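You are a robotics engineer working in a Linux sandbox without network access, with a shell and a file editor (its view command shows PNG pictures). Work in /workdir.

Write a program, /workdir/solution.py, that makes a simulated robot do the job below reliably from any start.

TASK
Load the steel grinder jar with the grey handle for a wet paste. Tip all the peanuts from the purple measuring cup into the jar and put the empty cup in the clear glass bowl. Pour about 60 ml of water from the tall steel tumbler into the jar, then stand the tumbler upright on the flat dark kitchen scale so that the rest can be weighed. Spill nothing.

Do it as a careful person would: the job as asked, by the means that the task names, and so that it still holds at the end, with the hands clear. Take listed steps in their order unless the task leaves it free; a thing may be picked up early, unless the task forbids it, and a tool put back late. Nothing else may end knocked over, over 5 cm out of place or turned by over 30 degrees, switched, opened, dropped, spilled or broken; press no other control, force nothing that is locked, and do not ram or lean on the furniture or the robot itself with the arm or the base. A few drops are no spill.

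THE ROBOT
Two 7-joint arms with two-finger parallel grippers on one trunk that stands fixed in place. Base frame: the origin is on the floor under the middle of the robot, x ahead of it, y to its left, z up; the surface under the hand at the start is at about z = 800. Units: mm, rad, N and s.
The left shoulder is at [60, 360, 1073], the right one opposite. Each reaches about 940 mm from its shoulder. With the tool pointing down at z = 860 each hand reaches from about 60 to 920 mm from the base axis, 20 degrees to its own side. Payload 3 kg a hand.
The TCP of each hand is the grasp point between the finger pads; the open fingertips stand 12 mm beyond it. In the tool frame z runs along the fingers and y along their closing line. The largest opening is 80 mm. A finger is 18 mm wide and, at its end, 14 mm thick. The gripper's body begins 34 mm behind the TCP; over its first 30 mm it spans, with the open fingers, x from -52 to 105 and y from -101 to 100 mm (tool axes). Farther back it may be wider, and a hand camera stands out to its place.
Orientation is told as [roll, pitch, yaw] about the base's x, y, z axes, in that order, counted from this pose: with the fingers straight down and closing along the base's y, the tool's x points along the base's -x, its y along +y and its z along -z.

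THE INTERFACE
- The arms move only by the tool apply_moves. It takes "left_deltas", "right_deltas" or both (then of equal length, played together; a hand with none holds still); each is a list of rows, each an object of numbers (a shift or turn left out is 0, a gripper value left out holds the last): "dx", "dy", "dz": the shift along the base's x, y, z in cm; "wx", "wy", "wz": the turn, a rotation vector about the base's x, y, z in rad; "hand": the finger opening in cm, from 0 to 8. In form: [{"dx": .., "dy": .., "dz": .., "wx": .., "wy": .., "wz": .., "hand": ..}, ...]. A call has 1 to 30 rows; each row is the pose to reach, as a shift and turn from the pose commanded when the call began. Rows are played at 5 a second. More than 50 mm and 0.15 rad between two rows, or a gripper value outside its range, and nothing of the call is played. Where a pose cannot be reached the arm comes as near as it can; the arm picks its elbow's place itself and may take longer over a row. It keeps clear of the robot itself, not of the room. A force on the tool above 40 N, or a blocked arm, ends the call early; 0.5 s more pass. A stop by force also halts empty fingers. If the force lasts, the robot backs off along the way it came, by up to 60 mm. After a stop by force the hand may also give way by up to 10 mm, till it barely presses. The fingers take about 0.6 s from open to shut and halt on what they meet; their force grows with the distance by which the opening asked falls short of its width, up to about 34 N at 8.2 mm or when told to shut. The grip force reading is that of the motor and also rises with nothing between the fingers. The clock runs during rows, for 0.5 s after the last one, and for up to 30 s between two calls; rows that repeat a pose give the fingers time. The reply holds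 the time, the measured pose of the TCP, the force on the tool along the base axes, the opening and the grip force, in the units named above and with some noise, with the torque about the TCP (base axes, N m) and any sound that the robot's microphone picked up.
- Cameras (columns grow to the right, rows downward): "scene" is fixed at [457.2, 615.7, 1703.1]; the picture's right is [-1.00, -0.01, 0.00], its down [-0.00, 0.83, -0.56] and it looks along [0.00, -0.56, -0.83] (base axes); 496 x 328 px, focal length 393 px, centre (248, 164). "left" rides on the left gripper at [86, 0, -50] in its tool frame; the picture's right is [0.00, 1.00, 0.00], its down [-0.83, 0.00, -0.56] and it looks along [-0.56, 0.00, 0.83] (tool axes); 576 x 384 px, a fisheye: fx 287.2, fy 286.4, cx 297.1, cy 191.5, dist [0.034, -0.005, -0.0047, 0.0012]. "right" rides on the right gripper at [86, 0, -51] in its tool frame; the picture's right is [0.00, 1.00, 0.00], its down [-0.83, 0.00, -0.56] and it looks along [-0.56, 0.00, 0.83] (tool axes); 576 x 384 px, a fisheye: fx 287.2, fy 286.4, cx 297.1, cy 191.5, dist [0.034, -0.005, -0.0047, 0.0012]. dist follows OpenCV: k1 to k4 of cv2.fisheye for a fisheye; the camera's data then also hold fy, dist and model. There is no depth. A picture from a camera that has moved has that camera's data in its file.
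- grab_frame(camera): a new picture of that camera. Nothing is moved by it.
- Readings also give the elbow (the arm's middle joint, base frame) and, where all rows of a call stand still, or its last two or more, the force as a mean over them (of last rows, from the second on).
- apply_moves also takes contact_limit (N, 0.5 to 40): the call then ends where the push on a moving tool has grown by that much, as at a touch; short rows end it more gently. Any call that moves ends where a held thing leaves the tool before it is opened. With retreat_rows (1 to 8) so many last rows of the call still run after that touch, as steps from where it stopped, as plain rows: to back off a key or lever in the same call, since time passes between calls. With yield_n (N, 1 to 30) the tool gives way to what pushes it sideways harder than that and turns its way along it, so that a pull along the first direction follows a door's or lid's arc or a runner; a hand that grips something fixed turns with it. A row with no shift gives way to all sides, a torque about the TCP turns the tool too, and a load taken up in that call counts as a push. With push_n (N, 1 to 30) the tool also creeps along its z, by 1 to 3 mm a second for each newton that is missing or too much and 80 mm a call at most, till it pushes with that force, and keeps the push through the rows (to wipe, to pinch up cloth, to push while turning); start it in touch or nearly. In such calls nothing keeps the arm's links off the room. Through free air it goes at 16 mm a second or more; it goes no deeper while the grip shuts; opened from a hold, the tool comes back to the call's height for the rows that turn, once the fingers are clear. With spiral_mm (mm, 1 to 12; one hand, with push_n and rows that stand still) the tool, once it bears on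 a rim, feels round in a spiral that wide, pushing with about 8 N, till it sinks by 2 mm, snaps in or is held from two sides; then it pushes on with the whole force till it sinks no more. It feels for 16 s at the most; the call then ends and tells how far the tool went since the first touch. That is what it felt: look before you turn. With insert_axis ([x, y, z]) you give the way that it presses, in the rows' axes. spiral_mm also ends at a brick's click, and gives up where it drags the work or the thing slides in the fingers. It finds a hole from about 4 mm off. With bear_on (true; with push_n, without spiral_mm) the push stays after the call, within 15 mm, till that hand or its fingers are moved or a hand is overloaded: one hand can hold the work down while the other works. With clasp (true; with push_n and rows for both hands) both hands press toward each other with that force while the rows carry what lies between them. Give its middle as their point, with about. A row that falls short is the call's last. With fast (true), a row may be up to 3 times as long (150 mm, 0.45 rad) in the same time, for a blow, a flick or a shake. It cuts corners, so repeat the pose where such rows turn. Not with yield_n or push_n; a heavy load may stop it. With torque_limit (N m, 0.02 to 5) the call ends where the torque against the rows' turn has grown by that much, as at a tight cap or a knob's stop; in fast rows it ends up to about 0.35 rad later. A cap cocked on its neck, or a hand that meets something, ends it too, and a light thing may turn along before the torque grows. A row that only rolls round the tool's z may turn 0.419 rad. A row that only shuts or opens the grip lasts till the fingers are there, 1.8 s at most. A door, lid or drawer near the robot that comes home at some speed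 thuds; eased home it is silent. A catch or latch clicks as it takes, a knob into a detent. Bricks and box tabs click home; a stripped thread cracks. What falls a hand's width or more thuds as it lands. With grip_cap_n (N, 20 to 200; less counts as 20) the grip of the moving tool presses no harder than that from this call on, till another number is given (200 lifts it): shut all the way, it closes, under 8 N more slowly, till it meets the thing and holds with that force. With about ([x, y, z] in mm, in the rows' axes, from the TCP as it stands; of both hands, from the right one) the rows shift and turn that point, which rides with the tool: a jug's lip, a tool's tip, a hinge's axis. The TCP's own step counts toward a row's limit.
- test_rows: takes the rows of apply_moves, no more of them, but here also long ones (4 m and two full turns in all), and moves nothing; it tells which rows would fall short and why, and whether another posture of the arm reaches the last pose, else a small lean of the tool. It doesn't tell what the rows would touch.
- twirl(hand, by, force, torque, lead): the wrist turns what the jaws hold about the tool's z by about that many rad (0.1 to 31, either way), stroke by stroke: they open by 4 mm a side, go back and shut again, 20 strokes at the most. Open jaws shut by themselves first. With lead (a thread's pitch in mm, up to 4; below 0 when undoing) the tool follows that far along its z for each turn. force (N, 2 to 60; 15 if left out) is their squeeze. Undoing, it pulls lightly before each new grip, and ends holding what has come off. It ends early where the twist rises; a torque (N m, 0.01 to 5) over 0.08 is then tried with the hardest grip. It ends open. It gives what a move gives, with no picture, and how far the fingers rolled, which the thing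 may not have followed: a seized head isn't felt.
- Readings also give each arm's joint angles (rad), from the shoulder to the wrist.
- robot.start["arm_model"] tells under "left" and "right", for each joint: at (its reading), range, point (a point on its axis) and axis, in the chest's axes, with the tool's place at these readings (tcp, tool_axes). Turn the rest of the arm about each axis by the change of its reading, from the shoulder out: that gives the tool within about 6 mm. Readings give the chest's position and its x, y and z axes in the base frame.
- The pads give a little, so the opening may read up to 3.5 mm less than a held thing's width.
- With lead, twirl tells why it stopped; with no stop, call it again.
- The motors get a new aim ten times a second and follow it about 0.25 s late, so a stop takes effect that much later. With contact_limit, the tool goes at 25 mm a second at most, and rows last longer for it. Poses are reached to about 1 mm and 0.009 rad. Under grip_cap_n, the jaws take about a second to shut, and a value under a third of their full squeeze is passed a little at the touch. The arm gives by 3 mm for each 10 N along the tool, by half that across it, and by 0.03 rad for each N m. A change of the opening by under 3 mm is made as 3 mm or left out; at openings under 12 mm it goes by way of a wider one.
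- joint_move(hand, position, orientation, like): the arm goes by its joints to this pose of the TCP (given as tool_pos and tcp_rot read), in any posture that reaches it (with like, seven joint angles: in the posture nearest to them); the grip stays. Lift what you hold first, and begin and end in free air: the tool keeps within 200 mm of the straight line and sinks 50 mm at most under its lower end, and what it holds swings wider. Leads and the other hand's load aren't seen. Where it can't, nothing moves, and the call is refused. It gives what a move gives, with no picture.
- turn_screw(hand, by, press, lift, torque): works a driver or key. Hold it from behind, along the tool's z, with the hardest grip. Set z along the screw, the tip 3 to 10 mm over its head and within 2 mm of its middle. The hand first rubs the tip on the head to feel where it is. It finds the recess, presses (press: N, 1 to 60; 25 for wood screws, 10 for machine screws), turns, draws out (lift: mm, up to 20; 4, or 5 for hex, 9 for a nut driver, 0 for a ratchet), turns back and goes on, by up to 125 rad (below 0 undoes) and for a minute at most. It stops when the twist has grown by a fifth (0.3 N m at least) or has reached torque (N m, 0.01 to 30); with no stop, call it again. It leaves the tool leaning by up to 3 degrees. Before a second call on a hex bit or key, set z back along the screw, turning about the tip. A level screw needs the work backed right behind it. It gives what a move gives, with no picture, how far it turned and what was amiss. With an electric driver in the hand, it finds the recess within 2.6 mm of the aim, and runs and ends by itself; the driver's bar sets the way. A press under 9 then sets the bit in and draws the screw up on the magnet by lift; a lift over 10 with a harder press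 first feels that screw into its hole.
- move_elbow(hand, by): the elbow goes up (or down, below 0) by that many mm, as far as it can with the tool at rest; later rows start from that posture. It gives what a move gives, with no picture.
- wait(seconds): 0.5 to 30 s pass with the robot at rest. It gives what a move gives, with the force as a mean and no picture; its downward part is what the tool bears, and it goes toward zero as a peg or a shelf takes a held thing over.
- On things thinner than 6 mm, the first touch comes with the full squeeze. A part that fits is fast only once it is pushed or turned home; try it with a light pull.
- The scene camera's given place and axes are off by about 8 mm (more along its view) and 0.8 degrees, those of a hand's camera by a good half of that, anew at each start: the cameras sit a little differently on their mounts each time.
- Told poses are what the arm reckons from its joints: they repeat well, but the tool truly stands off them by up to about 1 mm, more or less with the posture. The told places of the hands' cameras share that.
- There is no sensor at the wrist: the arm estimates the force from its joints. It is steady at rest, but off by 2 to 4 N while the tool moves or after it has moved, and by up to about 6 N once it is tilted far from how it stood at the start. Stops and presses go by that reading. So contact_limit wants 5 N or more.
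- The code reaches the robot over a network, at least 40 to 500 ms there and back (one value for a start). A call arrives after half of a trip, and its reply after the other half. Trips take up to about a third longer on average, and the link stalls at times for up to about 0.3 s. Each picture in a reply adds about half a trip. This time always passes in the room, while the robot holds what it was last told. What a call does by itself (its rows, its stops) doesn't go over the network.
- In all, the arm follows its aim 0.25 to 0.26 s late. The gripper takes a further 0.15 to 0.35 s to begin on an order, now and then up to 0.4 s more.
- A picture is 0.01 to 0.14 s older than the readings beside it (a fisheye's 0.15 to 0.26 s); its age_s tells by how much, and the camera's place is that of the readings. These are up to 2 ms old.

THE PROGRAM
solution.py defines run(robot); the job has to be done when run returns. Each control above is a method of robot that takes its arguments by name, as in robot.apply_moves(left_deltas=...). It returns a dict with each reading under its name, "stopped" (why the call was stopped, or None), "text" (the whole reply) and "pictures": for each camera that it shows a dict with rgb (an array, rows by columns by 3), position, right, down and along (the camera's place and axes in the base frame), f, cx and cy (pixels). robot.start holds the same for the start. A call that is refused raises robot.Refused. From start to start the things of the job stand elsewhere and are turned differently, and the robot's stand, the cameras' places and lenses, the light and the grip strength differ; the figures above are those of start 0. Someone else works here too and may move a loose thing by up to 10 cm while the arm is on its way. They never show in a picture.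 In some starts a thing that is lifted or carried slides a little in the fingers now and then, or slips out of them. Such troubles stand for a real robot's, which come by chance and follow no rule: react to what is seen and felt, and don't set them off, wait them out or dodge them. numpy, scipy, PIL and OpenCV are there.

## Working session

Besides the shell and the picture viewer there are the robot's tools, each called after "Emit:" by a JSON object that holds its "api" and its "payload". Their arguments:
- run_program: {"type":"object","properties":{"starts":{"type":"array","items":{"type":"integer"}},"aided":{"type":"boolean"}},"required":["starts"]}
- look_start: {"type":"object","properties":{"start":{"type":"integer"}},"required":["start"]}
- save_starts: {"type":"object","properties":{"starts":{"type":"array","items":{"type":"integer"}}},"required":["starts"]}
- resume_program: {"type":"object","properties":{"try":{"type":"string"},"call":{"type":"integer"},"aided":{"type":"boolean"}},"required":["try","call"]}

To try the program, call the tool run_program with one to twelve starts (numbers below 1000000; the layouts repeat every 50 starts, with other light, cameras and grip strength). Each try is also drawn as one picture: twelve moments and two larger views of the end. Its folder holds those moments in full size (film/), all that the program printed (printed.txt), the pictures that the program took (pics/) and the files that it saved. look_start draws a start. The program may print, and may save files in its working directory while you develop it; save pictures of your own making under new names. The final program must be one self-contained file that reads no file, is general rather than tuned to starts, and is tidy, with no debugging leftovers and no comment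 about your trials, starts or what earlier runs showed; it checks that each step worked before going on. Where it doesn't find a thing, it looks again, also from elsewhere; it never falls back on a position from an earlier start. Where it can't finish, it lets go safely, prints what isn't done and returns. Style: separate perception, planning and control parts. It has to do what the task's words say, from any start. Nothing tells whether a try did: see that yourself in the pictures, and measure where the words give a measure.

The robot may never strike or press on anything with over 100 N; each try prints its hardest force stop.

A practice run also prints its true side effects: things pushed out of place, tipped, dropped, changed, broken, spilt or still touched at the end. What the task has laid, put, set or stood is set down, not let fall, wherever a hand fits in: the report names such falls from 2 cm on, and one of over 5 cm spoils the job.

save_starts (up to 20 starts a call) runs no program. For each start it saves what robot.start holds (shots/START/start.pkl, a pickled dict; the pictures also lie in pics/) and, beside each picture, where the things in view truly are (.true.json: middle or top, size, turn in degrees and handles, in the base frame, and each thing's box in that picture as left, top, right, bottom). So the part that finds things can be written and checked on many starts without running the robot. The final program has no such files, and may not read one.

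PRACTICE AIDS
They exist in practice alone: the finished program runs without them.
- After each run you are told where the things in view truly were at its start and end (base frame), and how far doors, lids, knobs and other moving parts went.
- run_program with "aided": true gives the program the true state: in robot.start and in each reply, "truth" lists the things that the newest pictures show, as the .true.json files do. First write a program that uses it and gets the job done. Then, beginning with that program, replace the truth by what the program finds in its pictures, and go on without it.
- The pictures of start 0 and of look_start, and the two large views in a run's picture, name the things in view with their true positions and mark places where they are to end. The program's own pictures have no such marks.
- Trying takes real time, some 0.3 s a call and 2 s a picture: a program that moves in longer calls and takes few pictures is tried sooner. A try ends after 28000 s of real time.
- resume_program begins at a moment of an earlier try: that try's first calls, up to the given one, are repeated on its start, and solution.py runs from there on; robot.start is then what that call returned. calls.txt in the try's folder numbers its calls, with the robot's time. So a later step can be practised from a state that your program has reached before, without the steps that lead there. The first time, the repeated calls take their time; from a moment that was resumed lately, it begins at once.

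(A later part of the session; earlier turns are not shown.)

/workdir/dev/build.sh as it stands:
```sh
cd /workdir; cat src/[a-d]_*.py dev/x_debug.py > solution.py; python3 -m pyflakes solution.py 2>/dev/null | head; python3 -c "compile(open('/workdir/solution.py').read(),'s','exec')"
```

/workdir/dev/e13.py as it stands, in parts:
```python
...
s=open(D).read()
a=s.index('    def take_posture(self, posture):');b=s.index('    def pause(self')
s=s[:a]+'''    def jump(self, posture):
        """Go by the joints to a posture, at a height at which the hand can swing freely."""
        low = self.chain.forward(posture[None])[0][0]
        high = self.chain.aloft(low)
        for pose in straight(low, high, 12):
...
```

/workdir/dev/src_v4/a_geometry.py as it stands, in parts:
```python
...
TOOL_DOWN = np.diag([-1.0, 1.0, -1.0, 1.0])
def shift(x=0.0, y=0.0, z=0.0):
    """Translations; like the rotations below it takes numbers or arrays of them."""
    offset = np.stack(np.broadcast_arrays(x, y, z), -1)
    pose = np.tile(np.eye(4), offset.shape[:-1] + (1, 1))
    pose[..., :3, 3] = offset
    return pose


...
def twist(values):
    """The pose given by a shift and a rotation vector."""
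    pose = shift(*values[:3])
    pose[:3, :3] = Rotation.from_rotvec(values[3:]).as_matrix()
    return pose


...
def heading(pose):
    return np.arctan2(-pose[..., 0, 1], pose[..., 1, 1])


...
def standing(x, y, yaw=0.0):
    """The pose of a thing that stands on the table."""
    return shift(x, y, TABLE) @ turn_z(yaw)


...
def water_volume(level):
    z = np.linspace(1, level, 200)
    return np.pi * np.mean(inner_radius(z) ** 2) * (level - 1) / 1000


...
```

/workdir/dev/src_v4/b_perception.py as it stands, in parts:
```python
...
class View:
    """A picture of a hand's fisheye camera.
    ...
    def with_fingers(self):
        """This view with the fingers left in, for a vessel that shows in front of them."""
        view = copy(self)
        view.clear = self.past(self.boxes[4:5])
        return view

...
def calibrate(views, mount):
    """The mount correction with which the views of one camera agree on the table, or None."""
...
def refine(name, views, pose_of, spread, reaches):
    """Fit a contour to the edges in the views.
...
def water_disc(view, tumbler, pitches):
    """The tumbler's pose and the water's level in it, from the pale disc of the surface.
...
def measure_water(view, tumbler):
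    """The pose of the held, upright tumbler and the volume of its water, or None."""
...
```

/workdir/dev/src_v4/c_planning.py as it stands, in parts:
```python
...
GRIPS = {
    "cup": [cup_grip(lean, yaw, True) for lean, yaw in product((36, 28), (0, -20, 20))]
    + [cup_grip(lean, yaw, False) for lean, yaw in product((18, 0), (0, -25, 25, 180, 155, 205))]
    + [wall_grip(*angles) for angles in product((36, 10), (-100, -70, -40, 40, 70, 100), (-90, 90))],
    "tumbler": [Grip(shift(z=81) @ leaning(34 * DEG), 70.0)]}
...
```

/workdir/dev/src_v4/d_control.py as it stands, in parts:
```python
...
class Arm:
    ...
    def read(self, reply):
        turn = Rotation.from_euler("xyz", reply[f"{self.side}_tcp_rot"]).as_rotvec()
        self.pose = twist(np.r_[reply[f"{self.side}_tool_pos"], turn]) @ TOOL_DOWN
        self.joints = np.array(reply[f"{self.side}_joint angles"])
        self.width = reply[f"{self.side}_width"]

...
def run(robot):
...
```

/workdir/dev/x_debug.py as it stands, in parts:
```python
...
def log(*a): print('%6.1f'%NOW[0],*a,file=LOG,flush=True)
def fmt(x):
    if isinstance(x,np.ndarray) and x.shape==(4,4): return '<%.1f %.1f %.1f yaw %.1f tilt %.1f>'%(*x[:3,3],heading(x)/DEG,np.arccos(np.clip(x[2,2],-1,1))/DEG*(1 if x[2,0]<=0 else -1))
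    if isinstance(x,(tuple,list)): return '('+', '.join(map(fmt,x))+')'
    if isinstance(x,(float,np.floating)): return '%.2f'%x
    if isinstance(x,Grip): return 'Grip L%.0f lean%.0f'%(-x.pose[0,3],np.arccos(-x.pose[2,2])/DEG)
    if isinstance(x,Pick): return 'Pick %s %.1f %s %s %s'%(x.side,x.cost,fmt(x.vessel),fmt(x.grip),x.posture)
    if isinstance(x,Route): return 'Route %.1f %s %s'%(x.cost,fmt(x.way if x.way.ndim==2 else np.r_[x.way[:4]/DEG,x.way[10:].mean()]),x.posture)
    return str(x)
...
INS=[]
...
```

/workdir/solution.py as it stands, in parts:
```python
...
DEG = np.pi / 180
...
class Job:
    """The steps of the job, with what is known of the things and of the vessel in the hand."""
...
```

View /tmp/m1.png

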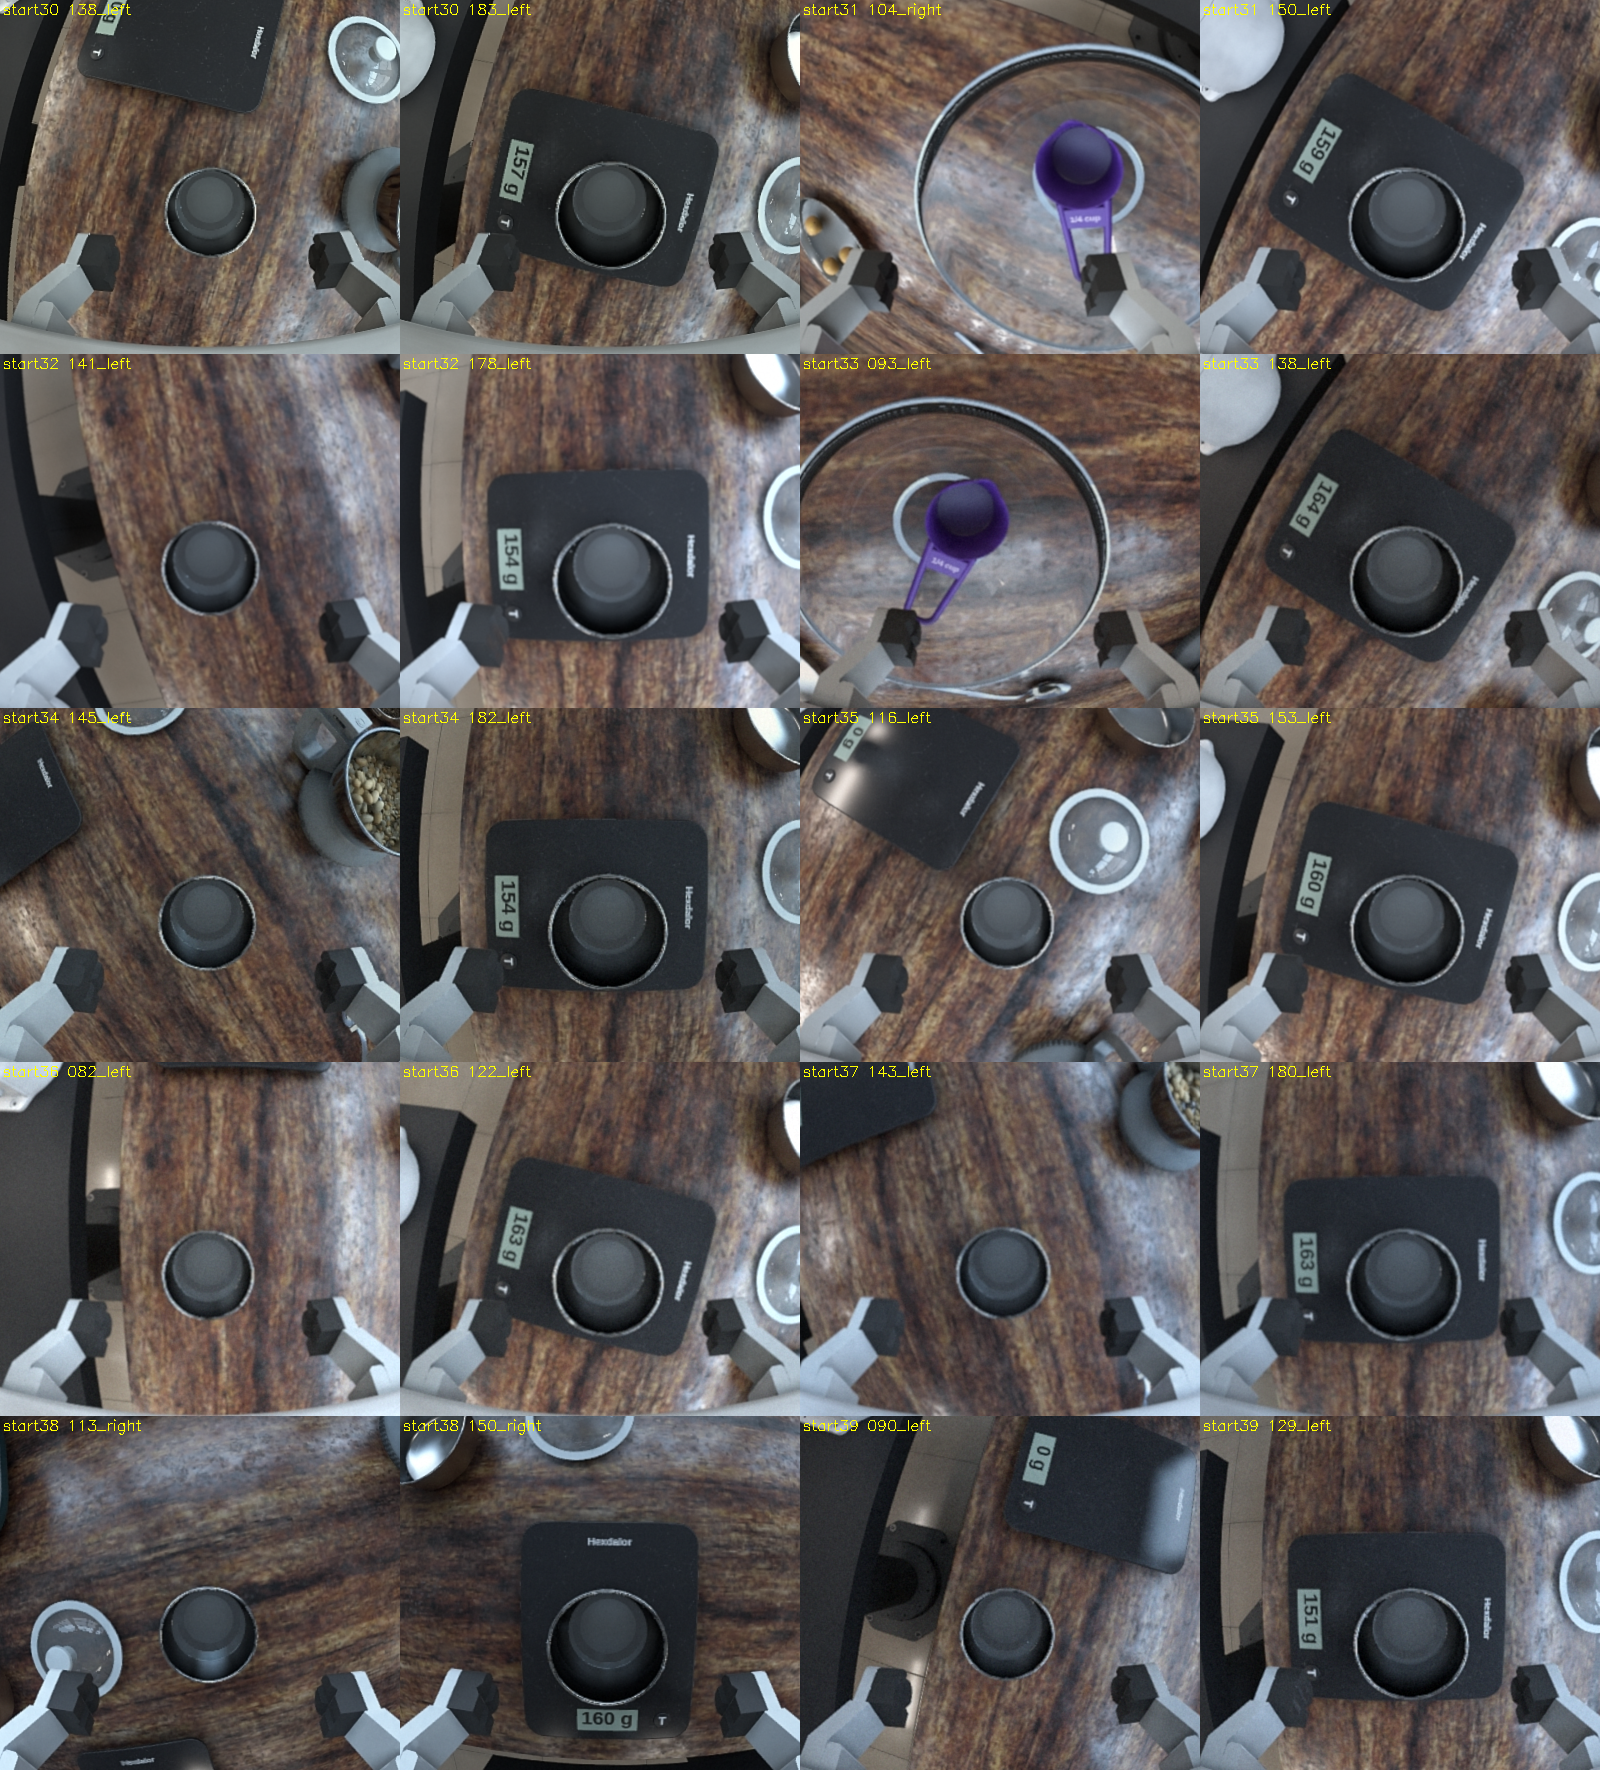

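```bash
cd /workdir/dev; cat > ends.py <<'EOF'
"for every try of a run: the last picture with the cup held, and the one after letting go"
import sys,glob,cv2,numpy as np,os,json,re
ds=sorted(glob.glob(f'/workdir/runs/{sys.argv[1]}_*'))
ims=[];last=[]
def crop(d,f):
    im=cv2.imread(f)[30:384,90:490].copy();cv2.putText(im,d.split('_')[-1]+' '+os.path.basename(f)[:-4],(2,14),0,.5,(0,255,255),1);return im
for d in ds:
    fs=[f for f in sorted(glob.glob(d+'/pics/*.png')) if not os.path.basename(f).startswith('000')][6:]
    def purple(f):
        im=cv2.imread(f).astype(float)[100:330,200:400];b,g,r=im[...,0],im[...,1],im[...,2]
        return (((b-g)/(b+g+20)>0.2)&(r>g)).sum()
    p=[purple(f) for f in fs]
    k=max(i for i in range(len(fs)) if p[i]>1.5*p[min(i+1,len(fs)-1)] and p[min(i+1,len(fs)-1)]>2500)
    ims+=[crop(d,fs[k]),crop(d,fs[k+1])];last.append(crop(d,fs[-1]))
def save(ims,n,f):
    while len(ims)%n: ims.append(ims[0]*0)
    cv2.imwrite(f,np.vstack([np.hstack(ims[i:i+n]) for i in range(0,len(ims),n)]))
save(ims,4,'/tmp/m1.png');save(last,4,'/tmp/m2.png')
EOF
python3 ends.py 053
cat > lips.py <<'EOF'
"lip angle of the water pour against the volume poured"
import sys,glob,json,re,numpy as np,os
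from scipy.spatial.transform import Rotation
rows=[]
for d in sorted(glob.glob('/workdir/runs/0[3-9]*_start*')):
    try: t=open(d+'/printed.txt').read()
    except: continue
    m=re.findall(r'Poured (\d+)',t)
    if not m: continue
    fs=[f for f in sorted(glob.glob(d+'/pics/*.json')) if not os.path.basename(f).startswith('000') and 'true' not in f][6:]
    out=[]
    for f in fs:
        j=json.load(open(f));a=np.array(j['along']);r=np.array(j['right']);dn=np.array(j['down'])
        tilt=np.degrees(np.arccos(-a[2]))
        if tilt>35: out.append((os.path.basename(f)[:-5],round(tilt,1),round(np.degrees(np.arctan2(r[2],dn[2])))))
    print(d.split('/')[-1],m,out[-1], 'n',sum(1 for o in out if int(o[0][:3])>int(out[-1][0][:3])-20))
EOF
python3 lips.py | sed 's/np.float64//'
```

```text
046_start20 ['57'] ('133_left', (47.2), -1) n 1
046_start21 ['57'] ('100_left', (46.9), 1) n 1
046_start23 ['58'] ('133_left', (47.1), 0) n 1
046_start24 ['59'] ('137_right', (47.6), 0) n 1
046_start25 ['59'] ('097_left', (47.0), 1) n 1
046_start26 ['60'] ('221_left', (47.5), 20) n 1
046_start27 ['58'] ('102_left', (48.7), 20) n 1
046_start28 ['60'] ('099_left', (48.2), 0) n 1
050_start22 ['59'] ('154_left', (47.1), 0) n 1
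050_start24 ['58'] ('203_right', (47.3), 0) n 1
050_start26 ['59'] ('143_left', (47.7), 20) n 1
050_start29 ['57'] ('137_left', (47.2), 1) n 1
052_start103 ['57'] ('200_left', (47.4), 0) n 1
052_start112 ['57'] ('207_left', (46.7), 20) n 1
053_start30 ['63'] ('165_left', (58.2), 1) n 2
053_start31 ['61'] ('131_left', (47.7), -1) n 1
053_start32 ['66'] ('159_left', (49.0), 40) n 1
053_start33 ['58'] ('118_left', (47.5), 0) n 1
053_start34 ['66'] ('164_left', (49.2), 40) n 1
053_start35 ['61'] ('135_left', (47.4), 20) n 1
053_start36 ['58'] ('102_left', (47.3), 0) n 1
053_start37 ['58'] ('161_left', (47.7), 21) n 1
053_start38 ['59'] ('132_right', (48.1), -21) n 1
053_start39 ['69'] ('109_left', (49.0), 39) n 1Traceback (most recent call last):
  File "/workdir/dev/ends.py", line 13, in <module>
    k=max(i for i in range(len(fs)) if p[i]>1.5*p[min(i+1,len(fs)-1)] and p[min(i+1,len(fs)-1)]>2500)
ValueError: max() iterable argument is empty
```

View /tmp/m1.png

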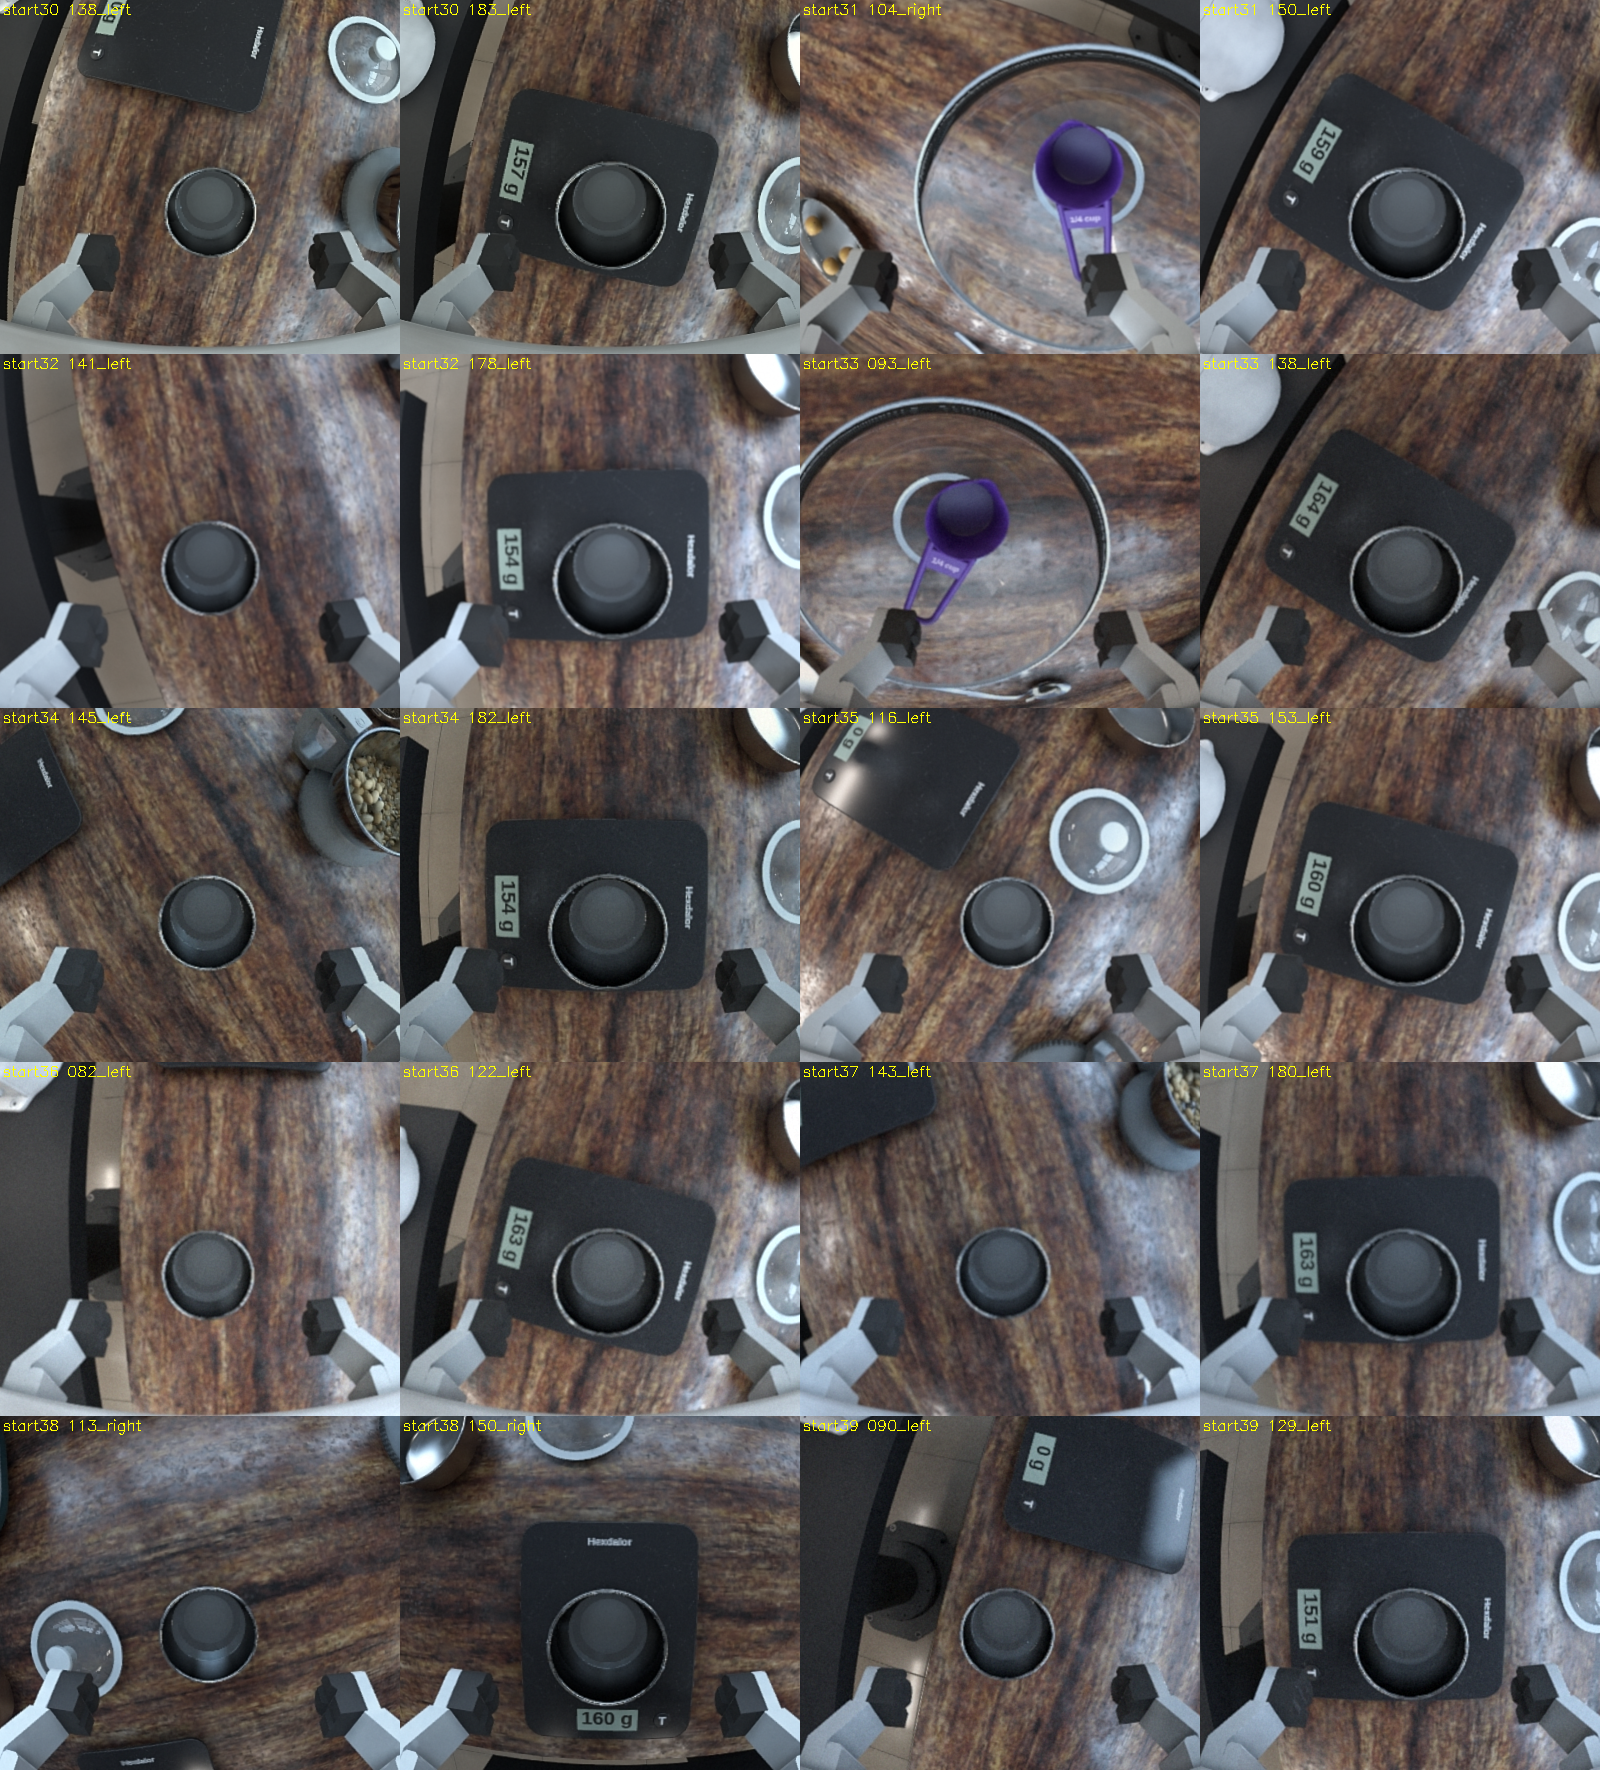

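```bash
cd /workdir/dev; cmp ../solution.py solution_clean_v4.py && echo "solution is v4"; cat > ends.py <<'EOF'
"for every try of a run: the last picture with the cup held, and the one after letting go"
import sys,glob,cv2,numpy as np,os,json,re
ds=sorted(glob.glob(f'/workdir/runs/{sys.argv[1]}_*'))
ims=[];last=[]
def crop(d,f):
    im=cv2.imread(f)[60:384,130:450].copy();cv2.putText(im,d.split('_')[-1]+' '+os.path.basename(f)[:-4],(2,14),0,.5,(0,255,255),1);return im
def purple(f):
    im=cv2.GaussianBlur(cv2.imread(f),(0,0),2).astype(float)[220:384,200:400];b,g,r=im[...,0],im[...,1],im[...,2]
    return (((b-g)/(b+g+20)>0.18)&(r>g+2)).sum()
for d in ds:
    fs=[f for f in sorted(glob.glob(d+'/pics/*.png')) if not os.path.basename(f).startswith('000')][6:]
    p=[purple(f) for f in fs]
    k=max(i for i in range(len(fs)) if p[i]>0.65*max(p))
    ims+=[crop(d,fs[k]),crop(d,fs[min(k+1,len(fs)-1)])];last.append(crop(d,fs[-1]))
def save(ims,n,f):
    while len(ims)%n: ims.append(ims[0]*0)
    cv2.imwrite(f,np.vstack([np.hstack(ims[i:i+n]) for i in range(0,len(ims),n)]))
save(ims,4,'/tmp/m1.png');save(last,5,'/tmp/m2.png')
EOF
rm -f /tmp/m1.png; python3 ends.py 053; for s in 39 32 36 37; do echo; echo $s; grep -n "" ../runs/053_start$s/calls.txt | tail -27 | head -9 | cut -d: -f2 | tr '\n' ';'; done
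```

```text
solution is v4

39
80 199.9 s apply_moves;81 201.2 s wait;82 201.4 s grab_frame;83 203.0 s wait;84 203.2 s grab_frame;85 208.1 s apply_moves;86 209.5 s wait;87 209.6 s grab_frame;88 215.7 s apply_moves;
32
125 321.9 s apply_moves;126 323.3 s wait;127 323.5 s grab_frame;128 325.0 s wait;129 325.2 s grab_frame;130 330.0 s apply_moves;131 331.4 s wait;132 331.5 s grab_frame;133 337.3 s apply_moves;
36
74 176.2 s apply_moves;75 177.4 s wait;76 177.5 s grab_frame;77 179.1 s wait;78 179.2 s grab_frame;79 183.7 s apply_moves;80 185.0 s wait;81 185.1 s grab_frame;82 190.8 s apply_moves;
37
127 353.5 s apply_moves;128 354.9 s wait;129 355.0 s grab_frame;130 356.6 s wait;131 356.7 s grab_frame;132 361.3 s apply_moves;133 362.6 s wait;134 362.8 s grab_frame;135 368.6 s apply_moves;
```

View /tmp/m1.png

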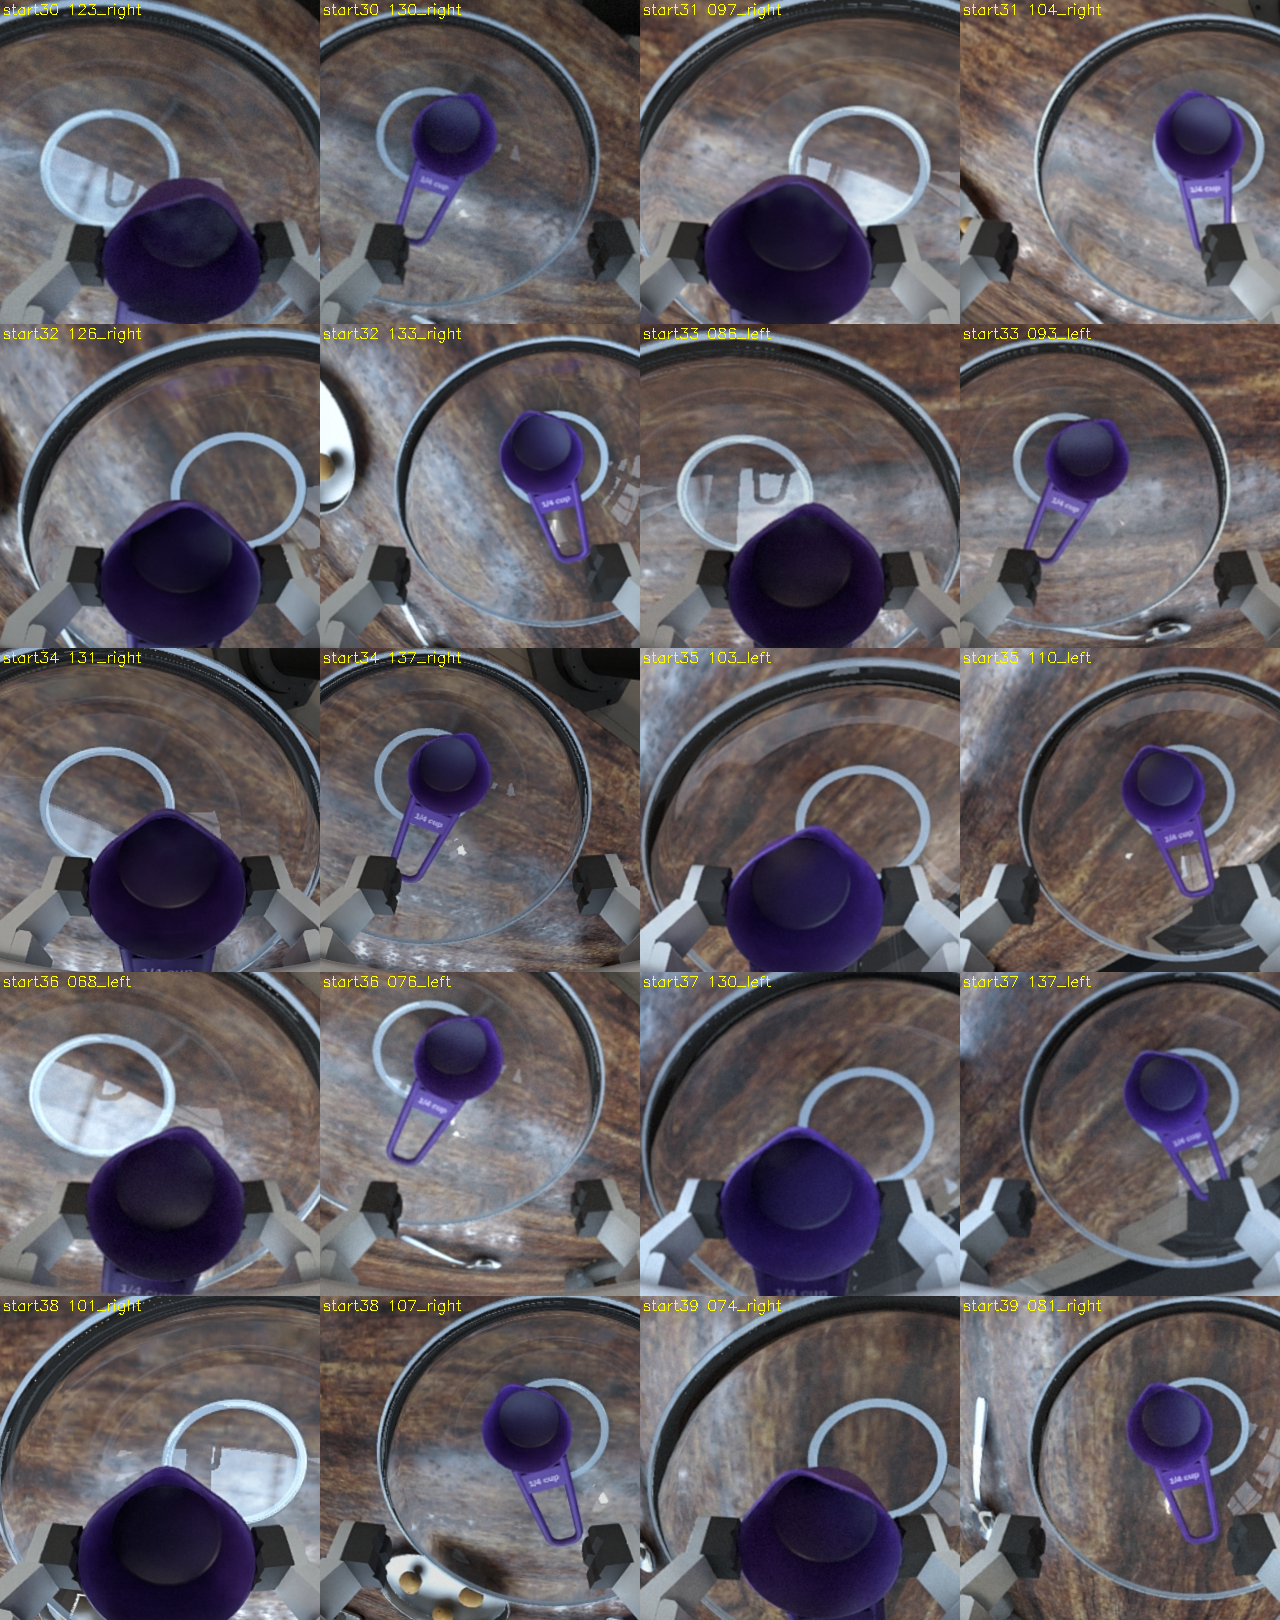

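```bash
cd /workdir; cat > dev/y_water.py <<'EOF'


_init2 = Job.__init__
def init2(s, r):
    _init2(s, r); s.steps['cup'] = []
    s.arm = min(s.arms.values(), key=lambda a: a.pose[2, 3])
    INS.append(0)
Job.__init__ = init2
Job.finish = _finish
_cbf = Job.check_before_flow
def cbf(s):
    log('expected vessel', fmt(s.vessel), 'measured', fmt(s.arm.pose @ np.linalg.inv(s.grip.pose)), 'by first grip', fmt(s.arm.pose @ np.linalg.inv(s.first_grip.pose)))
    _cbf(s)
    log('after check', fmt(s.vessel), 'measured', fmt(s.arm.pose @ np.linalg.inv(s.grip.pose)))
Job.check_before_flow = cbf
_stroke = Job.stroke
def stroke(s, way, tilts, lifts=0.0):
    log('stroke', tilts / DEG)
    _stroke(s, way, tilts, lifts)
Job.stroke = stroke
EOF
sh dev/build.sh; cat dev/y_water.py >> solution.py; sed -n 58,70p runs/053_start39/calls.txt; grep -h -A12 "measure_water" runs/052_start103/log.txt | cut -c1-220 | head -16
```

```text
58 152.9 s apply_moves
59 155.2 s apply_moves
60 156.8 s apply_moves
61 159.2 s apply_moves
62 160.6 s wait
63 160.7 s grab_frame
64 166.1 s apply_moves
65 170.1 s joint_move
66 171.5 s apply_moves
67 175.3 s joint_move
68 177.0 s apply_moves
69 178.3 s wait
70 178.4 s grab_frame
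 409.8 measure_water [] (<782.4 176.1 940.8 yaw -105.0 tilt 0.6>, 157.36) ((0.59, 0.97), 0.92, (0.59, 0.97), 0.92) 
 414.4   tilt<pour_water l [780.3, 169.8, 987.7] w 70.6 g 21.5 F [-0.3, 0.5, -3.3] q [ 0.68  0.8  -0.56  1.22  0.17  1.22  1.52] 
 415.7 PIC 36 ['check_before_flow', 'pour_water'] ([787.0, 193.0, 964.0], 84.0, 47)
 415.7 held_pose ['tumbler'] <795.1 227.9 932.3 yaw -104.8 tilt 47.7> ((0.59, 1.00)) rel <0.9 -0.1 -0.7 yaw 0.0 tilt 0.0>
 415.7 confirm ['jar'] (<770.2 140.0 800.0 yaw 36.0 tilt 0.0>, False) ((jar, confirm, 0.71, 0.75)) 
 421.7   stroke<pour_water l [779.9, 169.6, 986.9] w 70.6 g 21.4 F [-0.6, -0.5, -4.3] q [ 0.68  0.8  -0.56  1.22  0.15  1.22  1.54] 
 425.3   tilt<pour_water l [780.0, 171.7, 1000.0] w 70.6 g 21.9 F [-1.1, -0.7, -3.7] q [ 0.25  0.79 -0.22  1.14  0.76  1.42  1.21] 
 426.6 PIC 37 ['water_left', 'pour_water'] ([780.0, 171.0, 966.0], 81.0, 1)
 426.6 measure_water [] (<779.5 171.8 919.4 yaw -105.0 tilt 0.1>, 100.23) ((0.59, 0.98), 0.88, (0.59, 0.98), 0.88) 
 428.3    l [780.4, 171.6, 1021.1] w 70.6 g 21.6 F [-0.5, -0.4, -5.5] q [ 0.24  0.78 -0.22  1.1   0.75  1.45  1.23] 
 428.3 route ['left'] Route 0.2 <473.0 300.0 818.0 yaw -135.0 tilt 0.0> [ 0.27 -0.07 -0.3   2.27  0.38  1.41  0.62] () 
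 432.2   travel l [473.0, 298.6, 1021.1] w 70.6 g 22.2 F [1.3, -0.5, -3.2] q [ 0.25 -0.07 -0.27  2.27  0.38  1.41  0.63] 
 433.5 PIC 38 ['take_stock', 'put_away'] ([473.0, 298.0, 987.0], 51.0, 1)
 433.5 held_pose ['tumbler'] <472.5 299.9 939.9 yaw -134.7 tilt 0.4> ((0.59, 1.00)) rel <-0.0 -0.6 -0.3 yaw 0.0 tilt -0.0>
 433.5 confirm ['jar'] (<769.9 140.5 800.0 yaw 36.0 tilt 0.0>, False) ((jar, confirm, 0.48, 0.27)) 
 433.5 confirm ['bowl'] (None, False) ((bowl, confirm, 0.00, 0.00)) 
```

Emit:
{"api": "resume_program", "payload": {"try": "053_start39", "call": 66, "aided": true}}

```text
start 39: the program ran to its end; ended at 295 s after 62 calls; force stops 0; side effects: none; picture: runs/054_start39/film.png
truly, at the start (base frame, mm): measuring cup middle [516.0, -94.0, 817.0], turned -138.0 degrees; grinder jar middle [798.0, 14.0, 856.0], turned -45.0 degrees; glass mixing bowl middle [507.0, -319.0, 844.0], turned 21.0 degrees; water tumbler middle [383.0, 71.0, 848.0], turned -124.0 degrees; kitchen scale pan top [478.0, 250.0, 818.0], turned -90.0 degrees; lid latch middle [746.0, 66.0, 904.0], slid to 0.0 (shut 0.0, open 9.0); kitchen scale middle [460.0, 250.0, 809.0], turned -90.0 degrees; kitchen scale tare button middle [374.0, 195.0, 819.0], slid to -0.0 (shut 0.0, open 2.0)
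truly, at the end (base frame, mm): measuring cup middle [514.0, -299.0, 827.0], turned 111.0 degrees; grinder jar middle [798.0, 14.0, 856.0], turned -45.0 degrees; glass mixing bowl middle [507.0, -319.0, 844.0], turned 21.0 degrees; water tumbler middle [473.0, 249.0, 866.0], turned -136.0 degrees; kitchen scale pan top [478.0, 250.0, 818.0], turned -90.0 degrees
truly, parts that move: lid latch slides from 0 (shut) to 9 (open) mm: 0 at the start, 0 to 0 on the way, 0 at the end; kitchen scale tare button slides from 0 (shut) to 2 (open) mm: -0 at the start, -0 to -0 on the way, -0 at the end; jar spindle turns from 0 (shut) to 360 (open) degrees: -0 at the start, -0 to -0 on the way, 0 at the end; pulse button slides from 0 (shut) to 4 (open) mm: -0 at the start, -0 to -0 on the way, -0 at the end; speed dial turns from 0 (shut) to 135 (open) degrees: 0 at the start, 0 to 0 on the way, 0 at the end; drive coupler turns from 0 (shut) to 360 (open) degrees: -0 at the start, -0 to -0 on the way, -0 at the end
Poured 65 ml of water.
The job is done.
```

```bash
cd /workdir; d=$(ls -d runs/* | tail -1); echo $d; grep -n -E "route|measure_water|expected|after check|stroke|PIC.*(water|flow)|held_pose" $d/log.txt | cut -c1-260
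```

```text
runs/054_start39
39: 240.5 held_pose ['tumbler'] <384.3 72.5 940.9 yaw 104.9 tilt 0.1> ((0.66, 0.97)) rel <1.6 -1.0 1.2 yaw 0.0 tilt 0.0>
40: 240.5 route ['left'] Route 5.1 [60.   40.    0.    0.    3.57] [ 0.54  0.85  0.05  1.05 -0.62  0.95 -1.94] () 
43: 248.5 held_pose ['tumbler'] <800.2 -32.5 943.3 yaw 20.0 tilt 0.1> ((0.65, 0.85)) rel <2.2 -0.3 3.9 yaw -0.0 tilt 0.0>
47: 250.2 PIC 10 ['water_left', 'pour_water'] ([801.0, -32.0, 988.0], 154.0, 0)
48: 250.2 measure_water [] (<800.2 -32.7 943.3 yaw 20.0 tilt 0.1>, 150.25) ((0.65, 0.85), 0.96, (0.65, 0.85), 0.96) 
50: 255.2 expected vessel <767.7 -82.6 932.1 yaw 31.2 tilt 49.0> measured <767.9 -83.4 931.7 yaw 31.2 tilt 49.0> by first grip <764.5 -85.8 930.2 yaw 31.1 tilt 48.9>
51: 256.6 PIC 11 ['check_before_flow', 'cbf', 'pour_water'] ([785.0, -54.0, 961.0], 153.0, 49)
52: 256.6 held_pose ['tumbler'] <767.9 -83.8 930.4 yaw 31.2 tilt 48.9> ((0.67, 0.93)) rel <0.9 0.4 -1.2 yaw 0.0 tilt 0.0>
54: 256.6 after check <767.7 -82.6 932.1 yaw 31.2 tilt 49.0> measured <767.8 -83.4 931.9 yaw 31.2 tilt 48.9>
55: 256.6 stroke [50.26 51.49 52.72 53.94 55.17 56.4  57.63 58.85 60.08 61.31 62.53 63.76 64.99 66.21 67.44 68.67 68.67 68.67 68.67 68.67 65.67 60.67 55.67 51.67 49.67]
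56: 262.5   stroke<stroke<pour_water l [795.9, -32.4, 982.0] w 68.5 g 35.2 F [-1.9, 0.5, -0.4] q [ 0.12  0.95  0.52  1.09  0.    0.85 -2.26] 
58: 267.5 PIC 12 ['water_left', 'pour_water'] ([798.0, -32.0, 963.0], 154.0, 0)
59: 267.5 measure_water [] (<797.3 -32.5 917.2 yaw 20.0 tilt 0.4>, 85.25) ((0.67, 0.71), 0.92, (0.67, 0.68), 0.92) 
61: 269.9 route ['left'] Route 0.2 <473.0 249.0 818.0 yaw 90.0 tilt 0.0> [ 0.61 -0.13 -0.13  2.37 -0.57  1.27 -0.81] () 
64: 276.1 held_pose ['tumbler'] <473.6 249.1 938.8 yaw 89.7 tilt -0.1> ((0.68, 0.98)) rel <0.9 -0.7 -1.1 yaw -0.0 tilt 0.0>
70: 279.6 held_pose ['tumbler'] <474.0 249.1 861.8 yaw 89.7 tilt -0.1> ((0.68, 0.96)) rel <0.5 -0.6 -1.2 yaw -0.0 tilt 0.0>
76: 289.3 held_pose ['tumbler'] <473.8 249.4 818.1 yaw 90.0 tilt 0.0> ((1.00, 0.92)) rel <0.4 -0.8 0.1 yaw -0.0 tilt 0.0>
```

Emit:
{"api": "save_starts", "payload": {"starts": [30,31,32,33,34,35,36,37,38,39]}}

```text
shots/30: start.pkl, pics/000_scene.true.json, pics/000_right.true.json, pics/000_left.true.json
shots/31: start.pkl, pics/000_scene.true.json, pics/000_right.true.json, pics/000_left.true.json
shots/32: start.pkl, pics/000_scene.true.json, pics/000_right.true.json, pics/000_left.true.json
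shots/33: start.pkl, pics/000_scene.true.json, pics/000_right.true.json, pics/000_left.true.json
shots/34: start.pkl, pics/000_scene.true.json, pics/000_right.true.json, pics/000_left.true.json
shots/35: start.pkl, pics/000_scene.true.json, pics/000_right.true.json, pics/000_left.true.json
shots/36: start.pkl, pics/000_scene.true.json, pics/000_right.true.json, pics/000_left.true.json
shots/37: start.pkl, pics/000_scene.true.json, pics/000_right.true.json, pics/000_left.true.json
shots/38: start.pkl, pics/000_scene.true.json, pics/000_right.true.json, pics/000_left.true.json
shots/39: start.pkl, pics/000_scene.true.json, pics/000_right.true.json, pics/000_left.true.json
```

```bash
cd /workdir/dev; cat > replay.py <<'EOF'
"views of an unaided try, rebuilt from its saved pictures"
import glob,os,json,pickle,numpy as np,cv2
exec(''.join(open(p).read() for p in sorted(glob.glob('/workdir/src/[a-d]_*.py'))))
def load(run):
    d='/workdir/runs/'+run;s=pickle.load(open('/workdir/shots/%s/start.pkl'%run.split('start')[1],'rb'))
    def cam(p): return twist(np.r_[p['position'],Rotation.from_matrix(np.transpose([p[k] for k in('right','down','along')])).as_rotvec()])
    inv={}
    for side in('left','right'):
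        T=twist(np.r_[s[side+'_tool_pos'],Rotation.from_euler('xyz',s[side+'_tcp_rot']).as_rotvec()])@TOOL_DOWN
        inv[side]=np.linalg.inv(cam(s['pictures'][side]))@T
    P=[]
    for f in sorted(glob.glob(d+'/pics/*.png')):
        n=os.path.basename(f)[:-4]
        if n.startswith('000'): continue
        p=json.load(open(f[:-4]+'.json'));p['rgb']=cv2.imread(f)[...,::-1];side=n[4:]
        P.append((n,side,p,cam(p)@inv[side]))
    c='/tmp/cal_%s.pkl'%run
    if not os.path.exists(c):
        cal={}
        for k in(0,3):
            w=None;vs=[]
            for n,side,p,T in P[k:k+3]: vs.append(View(p,T,80,np.zeros(6),w));w=vs[0].white
            cal[side]=(calibrate(vs,np.zeros(6)),w)
        pickle.dump(cal,open(c,'wb'))
    cal=pickle.load(open(c,'rb'))
    return P,lambda k,width:View(P[k][2],P[k][3],width,*cal[P[k][1]])
EOF
cat > t80.py <<'EOF'
from replay import *
disp=dict(zip(range(30,40),[157,159,154,164,154,160,163,163,160,151]))
G=GRIPS['tumbler'][0].pose
def fixed(view,pose):
    view=view.with_fingers()
    pose=refine('tumbler',[view],lambda v:pose@shift(*v),(5,5),(4,2.5,2.5))[0]
    r=water_disc(view,pose,[0.0]);return water_volume(r[1]) if r else np.nan
for s in disp:
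    P,V=load('053_start%d'%s);o=2 if s==30 else 0
    out=[]
    for k in(-8-o,-6-o,-4,-3,-2):
        v=V(k,70);nom=v.tool@np.linalg.inv(G);m=measure_water(v,nom)
        out.append('%5.1f/%5.1f dz%4.1f'%(m[1],fixed(v,nom),m[0][2,3]-nom[2,3]) if m else '   none           ')
    v=V(-9-o,80);nom=shift(z=-58)@v.tool@np.linalg.inv(G);a=fixed(v,standing(*nom[:2,3],heading(nom)))
    v=V(-1,80);nom=v.tool@np.linalg.inv(G);b=fixed(v,shift(z=18)@standing(*nom[:2,3],heading(nom)))
    print(s,'above %.1f |'%a,' | '.join(out),'| on scale %.1f true %.1f'%(b,disp[s]-65.5))
EOF
python3 t80.py
```

```text
30 above 158.7 | 156.9/158.0 dz 0.3 | 155.0/157.1 dz 0.7 |  91.8/ 94.3 dz 0.9 |  93.8/ 94.9 dz 0.4 |  93.7/ 94.9 dz 0.4 | on scale 95.9 true 91.5
31 above 161.2 | 150.5/159.7 dz 3.1 | 153.2/159.1 dz 1.9 |  93.0/ 97.0 dz 1.5 |  95.8/ 99.0 dz 1.1 |  96.1/ 99.4 dz 1.2 | on scale 103.1 true 93.5
32 above 162.5 | 159.7/157.9 dz-0.6 | 151.7/157.8 dz 2.0 |  85.9/ 89.5 dz 1.2 |  93.1/ 91.9 dz-0.4 |  93.2/ 92.2 dz-0.4 | on scale 97.7 true 88.5
33 above 161.3 | 158.7/160.4 dz 0.5 | 157.5/160.3 dz 0.9 |  99.9/102.3 dz 0.9 | 101.6/103.8 dz 0.8 | 101.6/104.2 dz 1.0 | on scale 107.7 true 98.5
34 above 161.9 | 156.4/159.8 dz 1.1 | 149.7/159.8 dz 3.4 |  88.0/ 92.2 dz 1.5 |  90.4/ 93.0 dz 0.9 |  90.5/ 93.3 dz 1.0 | on scale 96.3 true 88.5
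35 above 165.9 | 158.7/162.1 dz 1.1 | 155.9/161.1 dz 1.7 |  95.3/ 99.4 dz 1.5 |  98.8/101.8 dz 1.1 |  98.6/102.0 dz 1.2 | on scale 107.0 true 94.5
36 above 169.1 | 161.0/163.0 dz 0.7 | 158.0/161.2 dz 1.1 | 100.3/103.6 dz 1.2 | 103.1/105.2 dz 0.7 | 102.9/105.2 dz 0.8 | on scale 113.8 true 97.5
37 above 164.6 | 160.1/160.6 dz 0.2 | 156.9/159.6 dz 0.9 |  99.0/101.0 dz 0.7 | 102.6/102.9 dz 0.1 | 103.5/104.0 dz 0.2 | on scale nan true 97.5
38 above 162.2 | 150.3/159.2 dz 2.9 | 152.8/158.9 dz 2.0 |  93.9/ 97.2 dz 1.2 |  94.8/ 98.0 dz 1.1 |  93.7/ 97.8 dz 1.4 | on scale 102.7 true 94.5
39 above 164.0 | 157.7/162.6 dz 1.6 | 150.3/162.9 dz 4.2 |  81.4/ 92.0 dz 3.8 |  88.2/ 93.4 dz 1.8 |  88.6/ 93.8 dz 1.9 | on scale nan true 85.5
```

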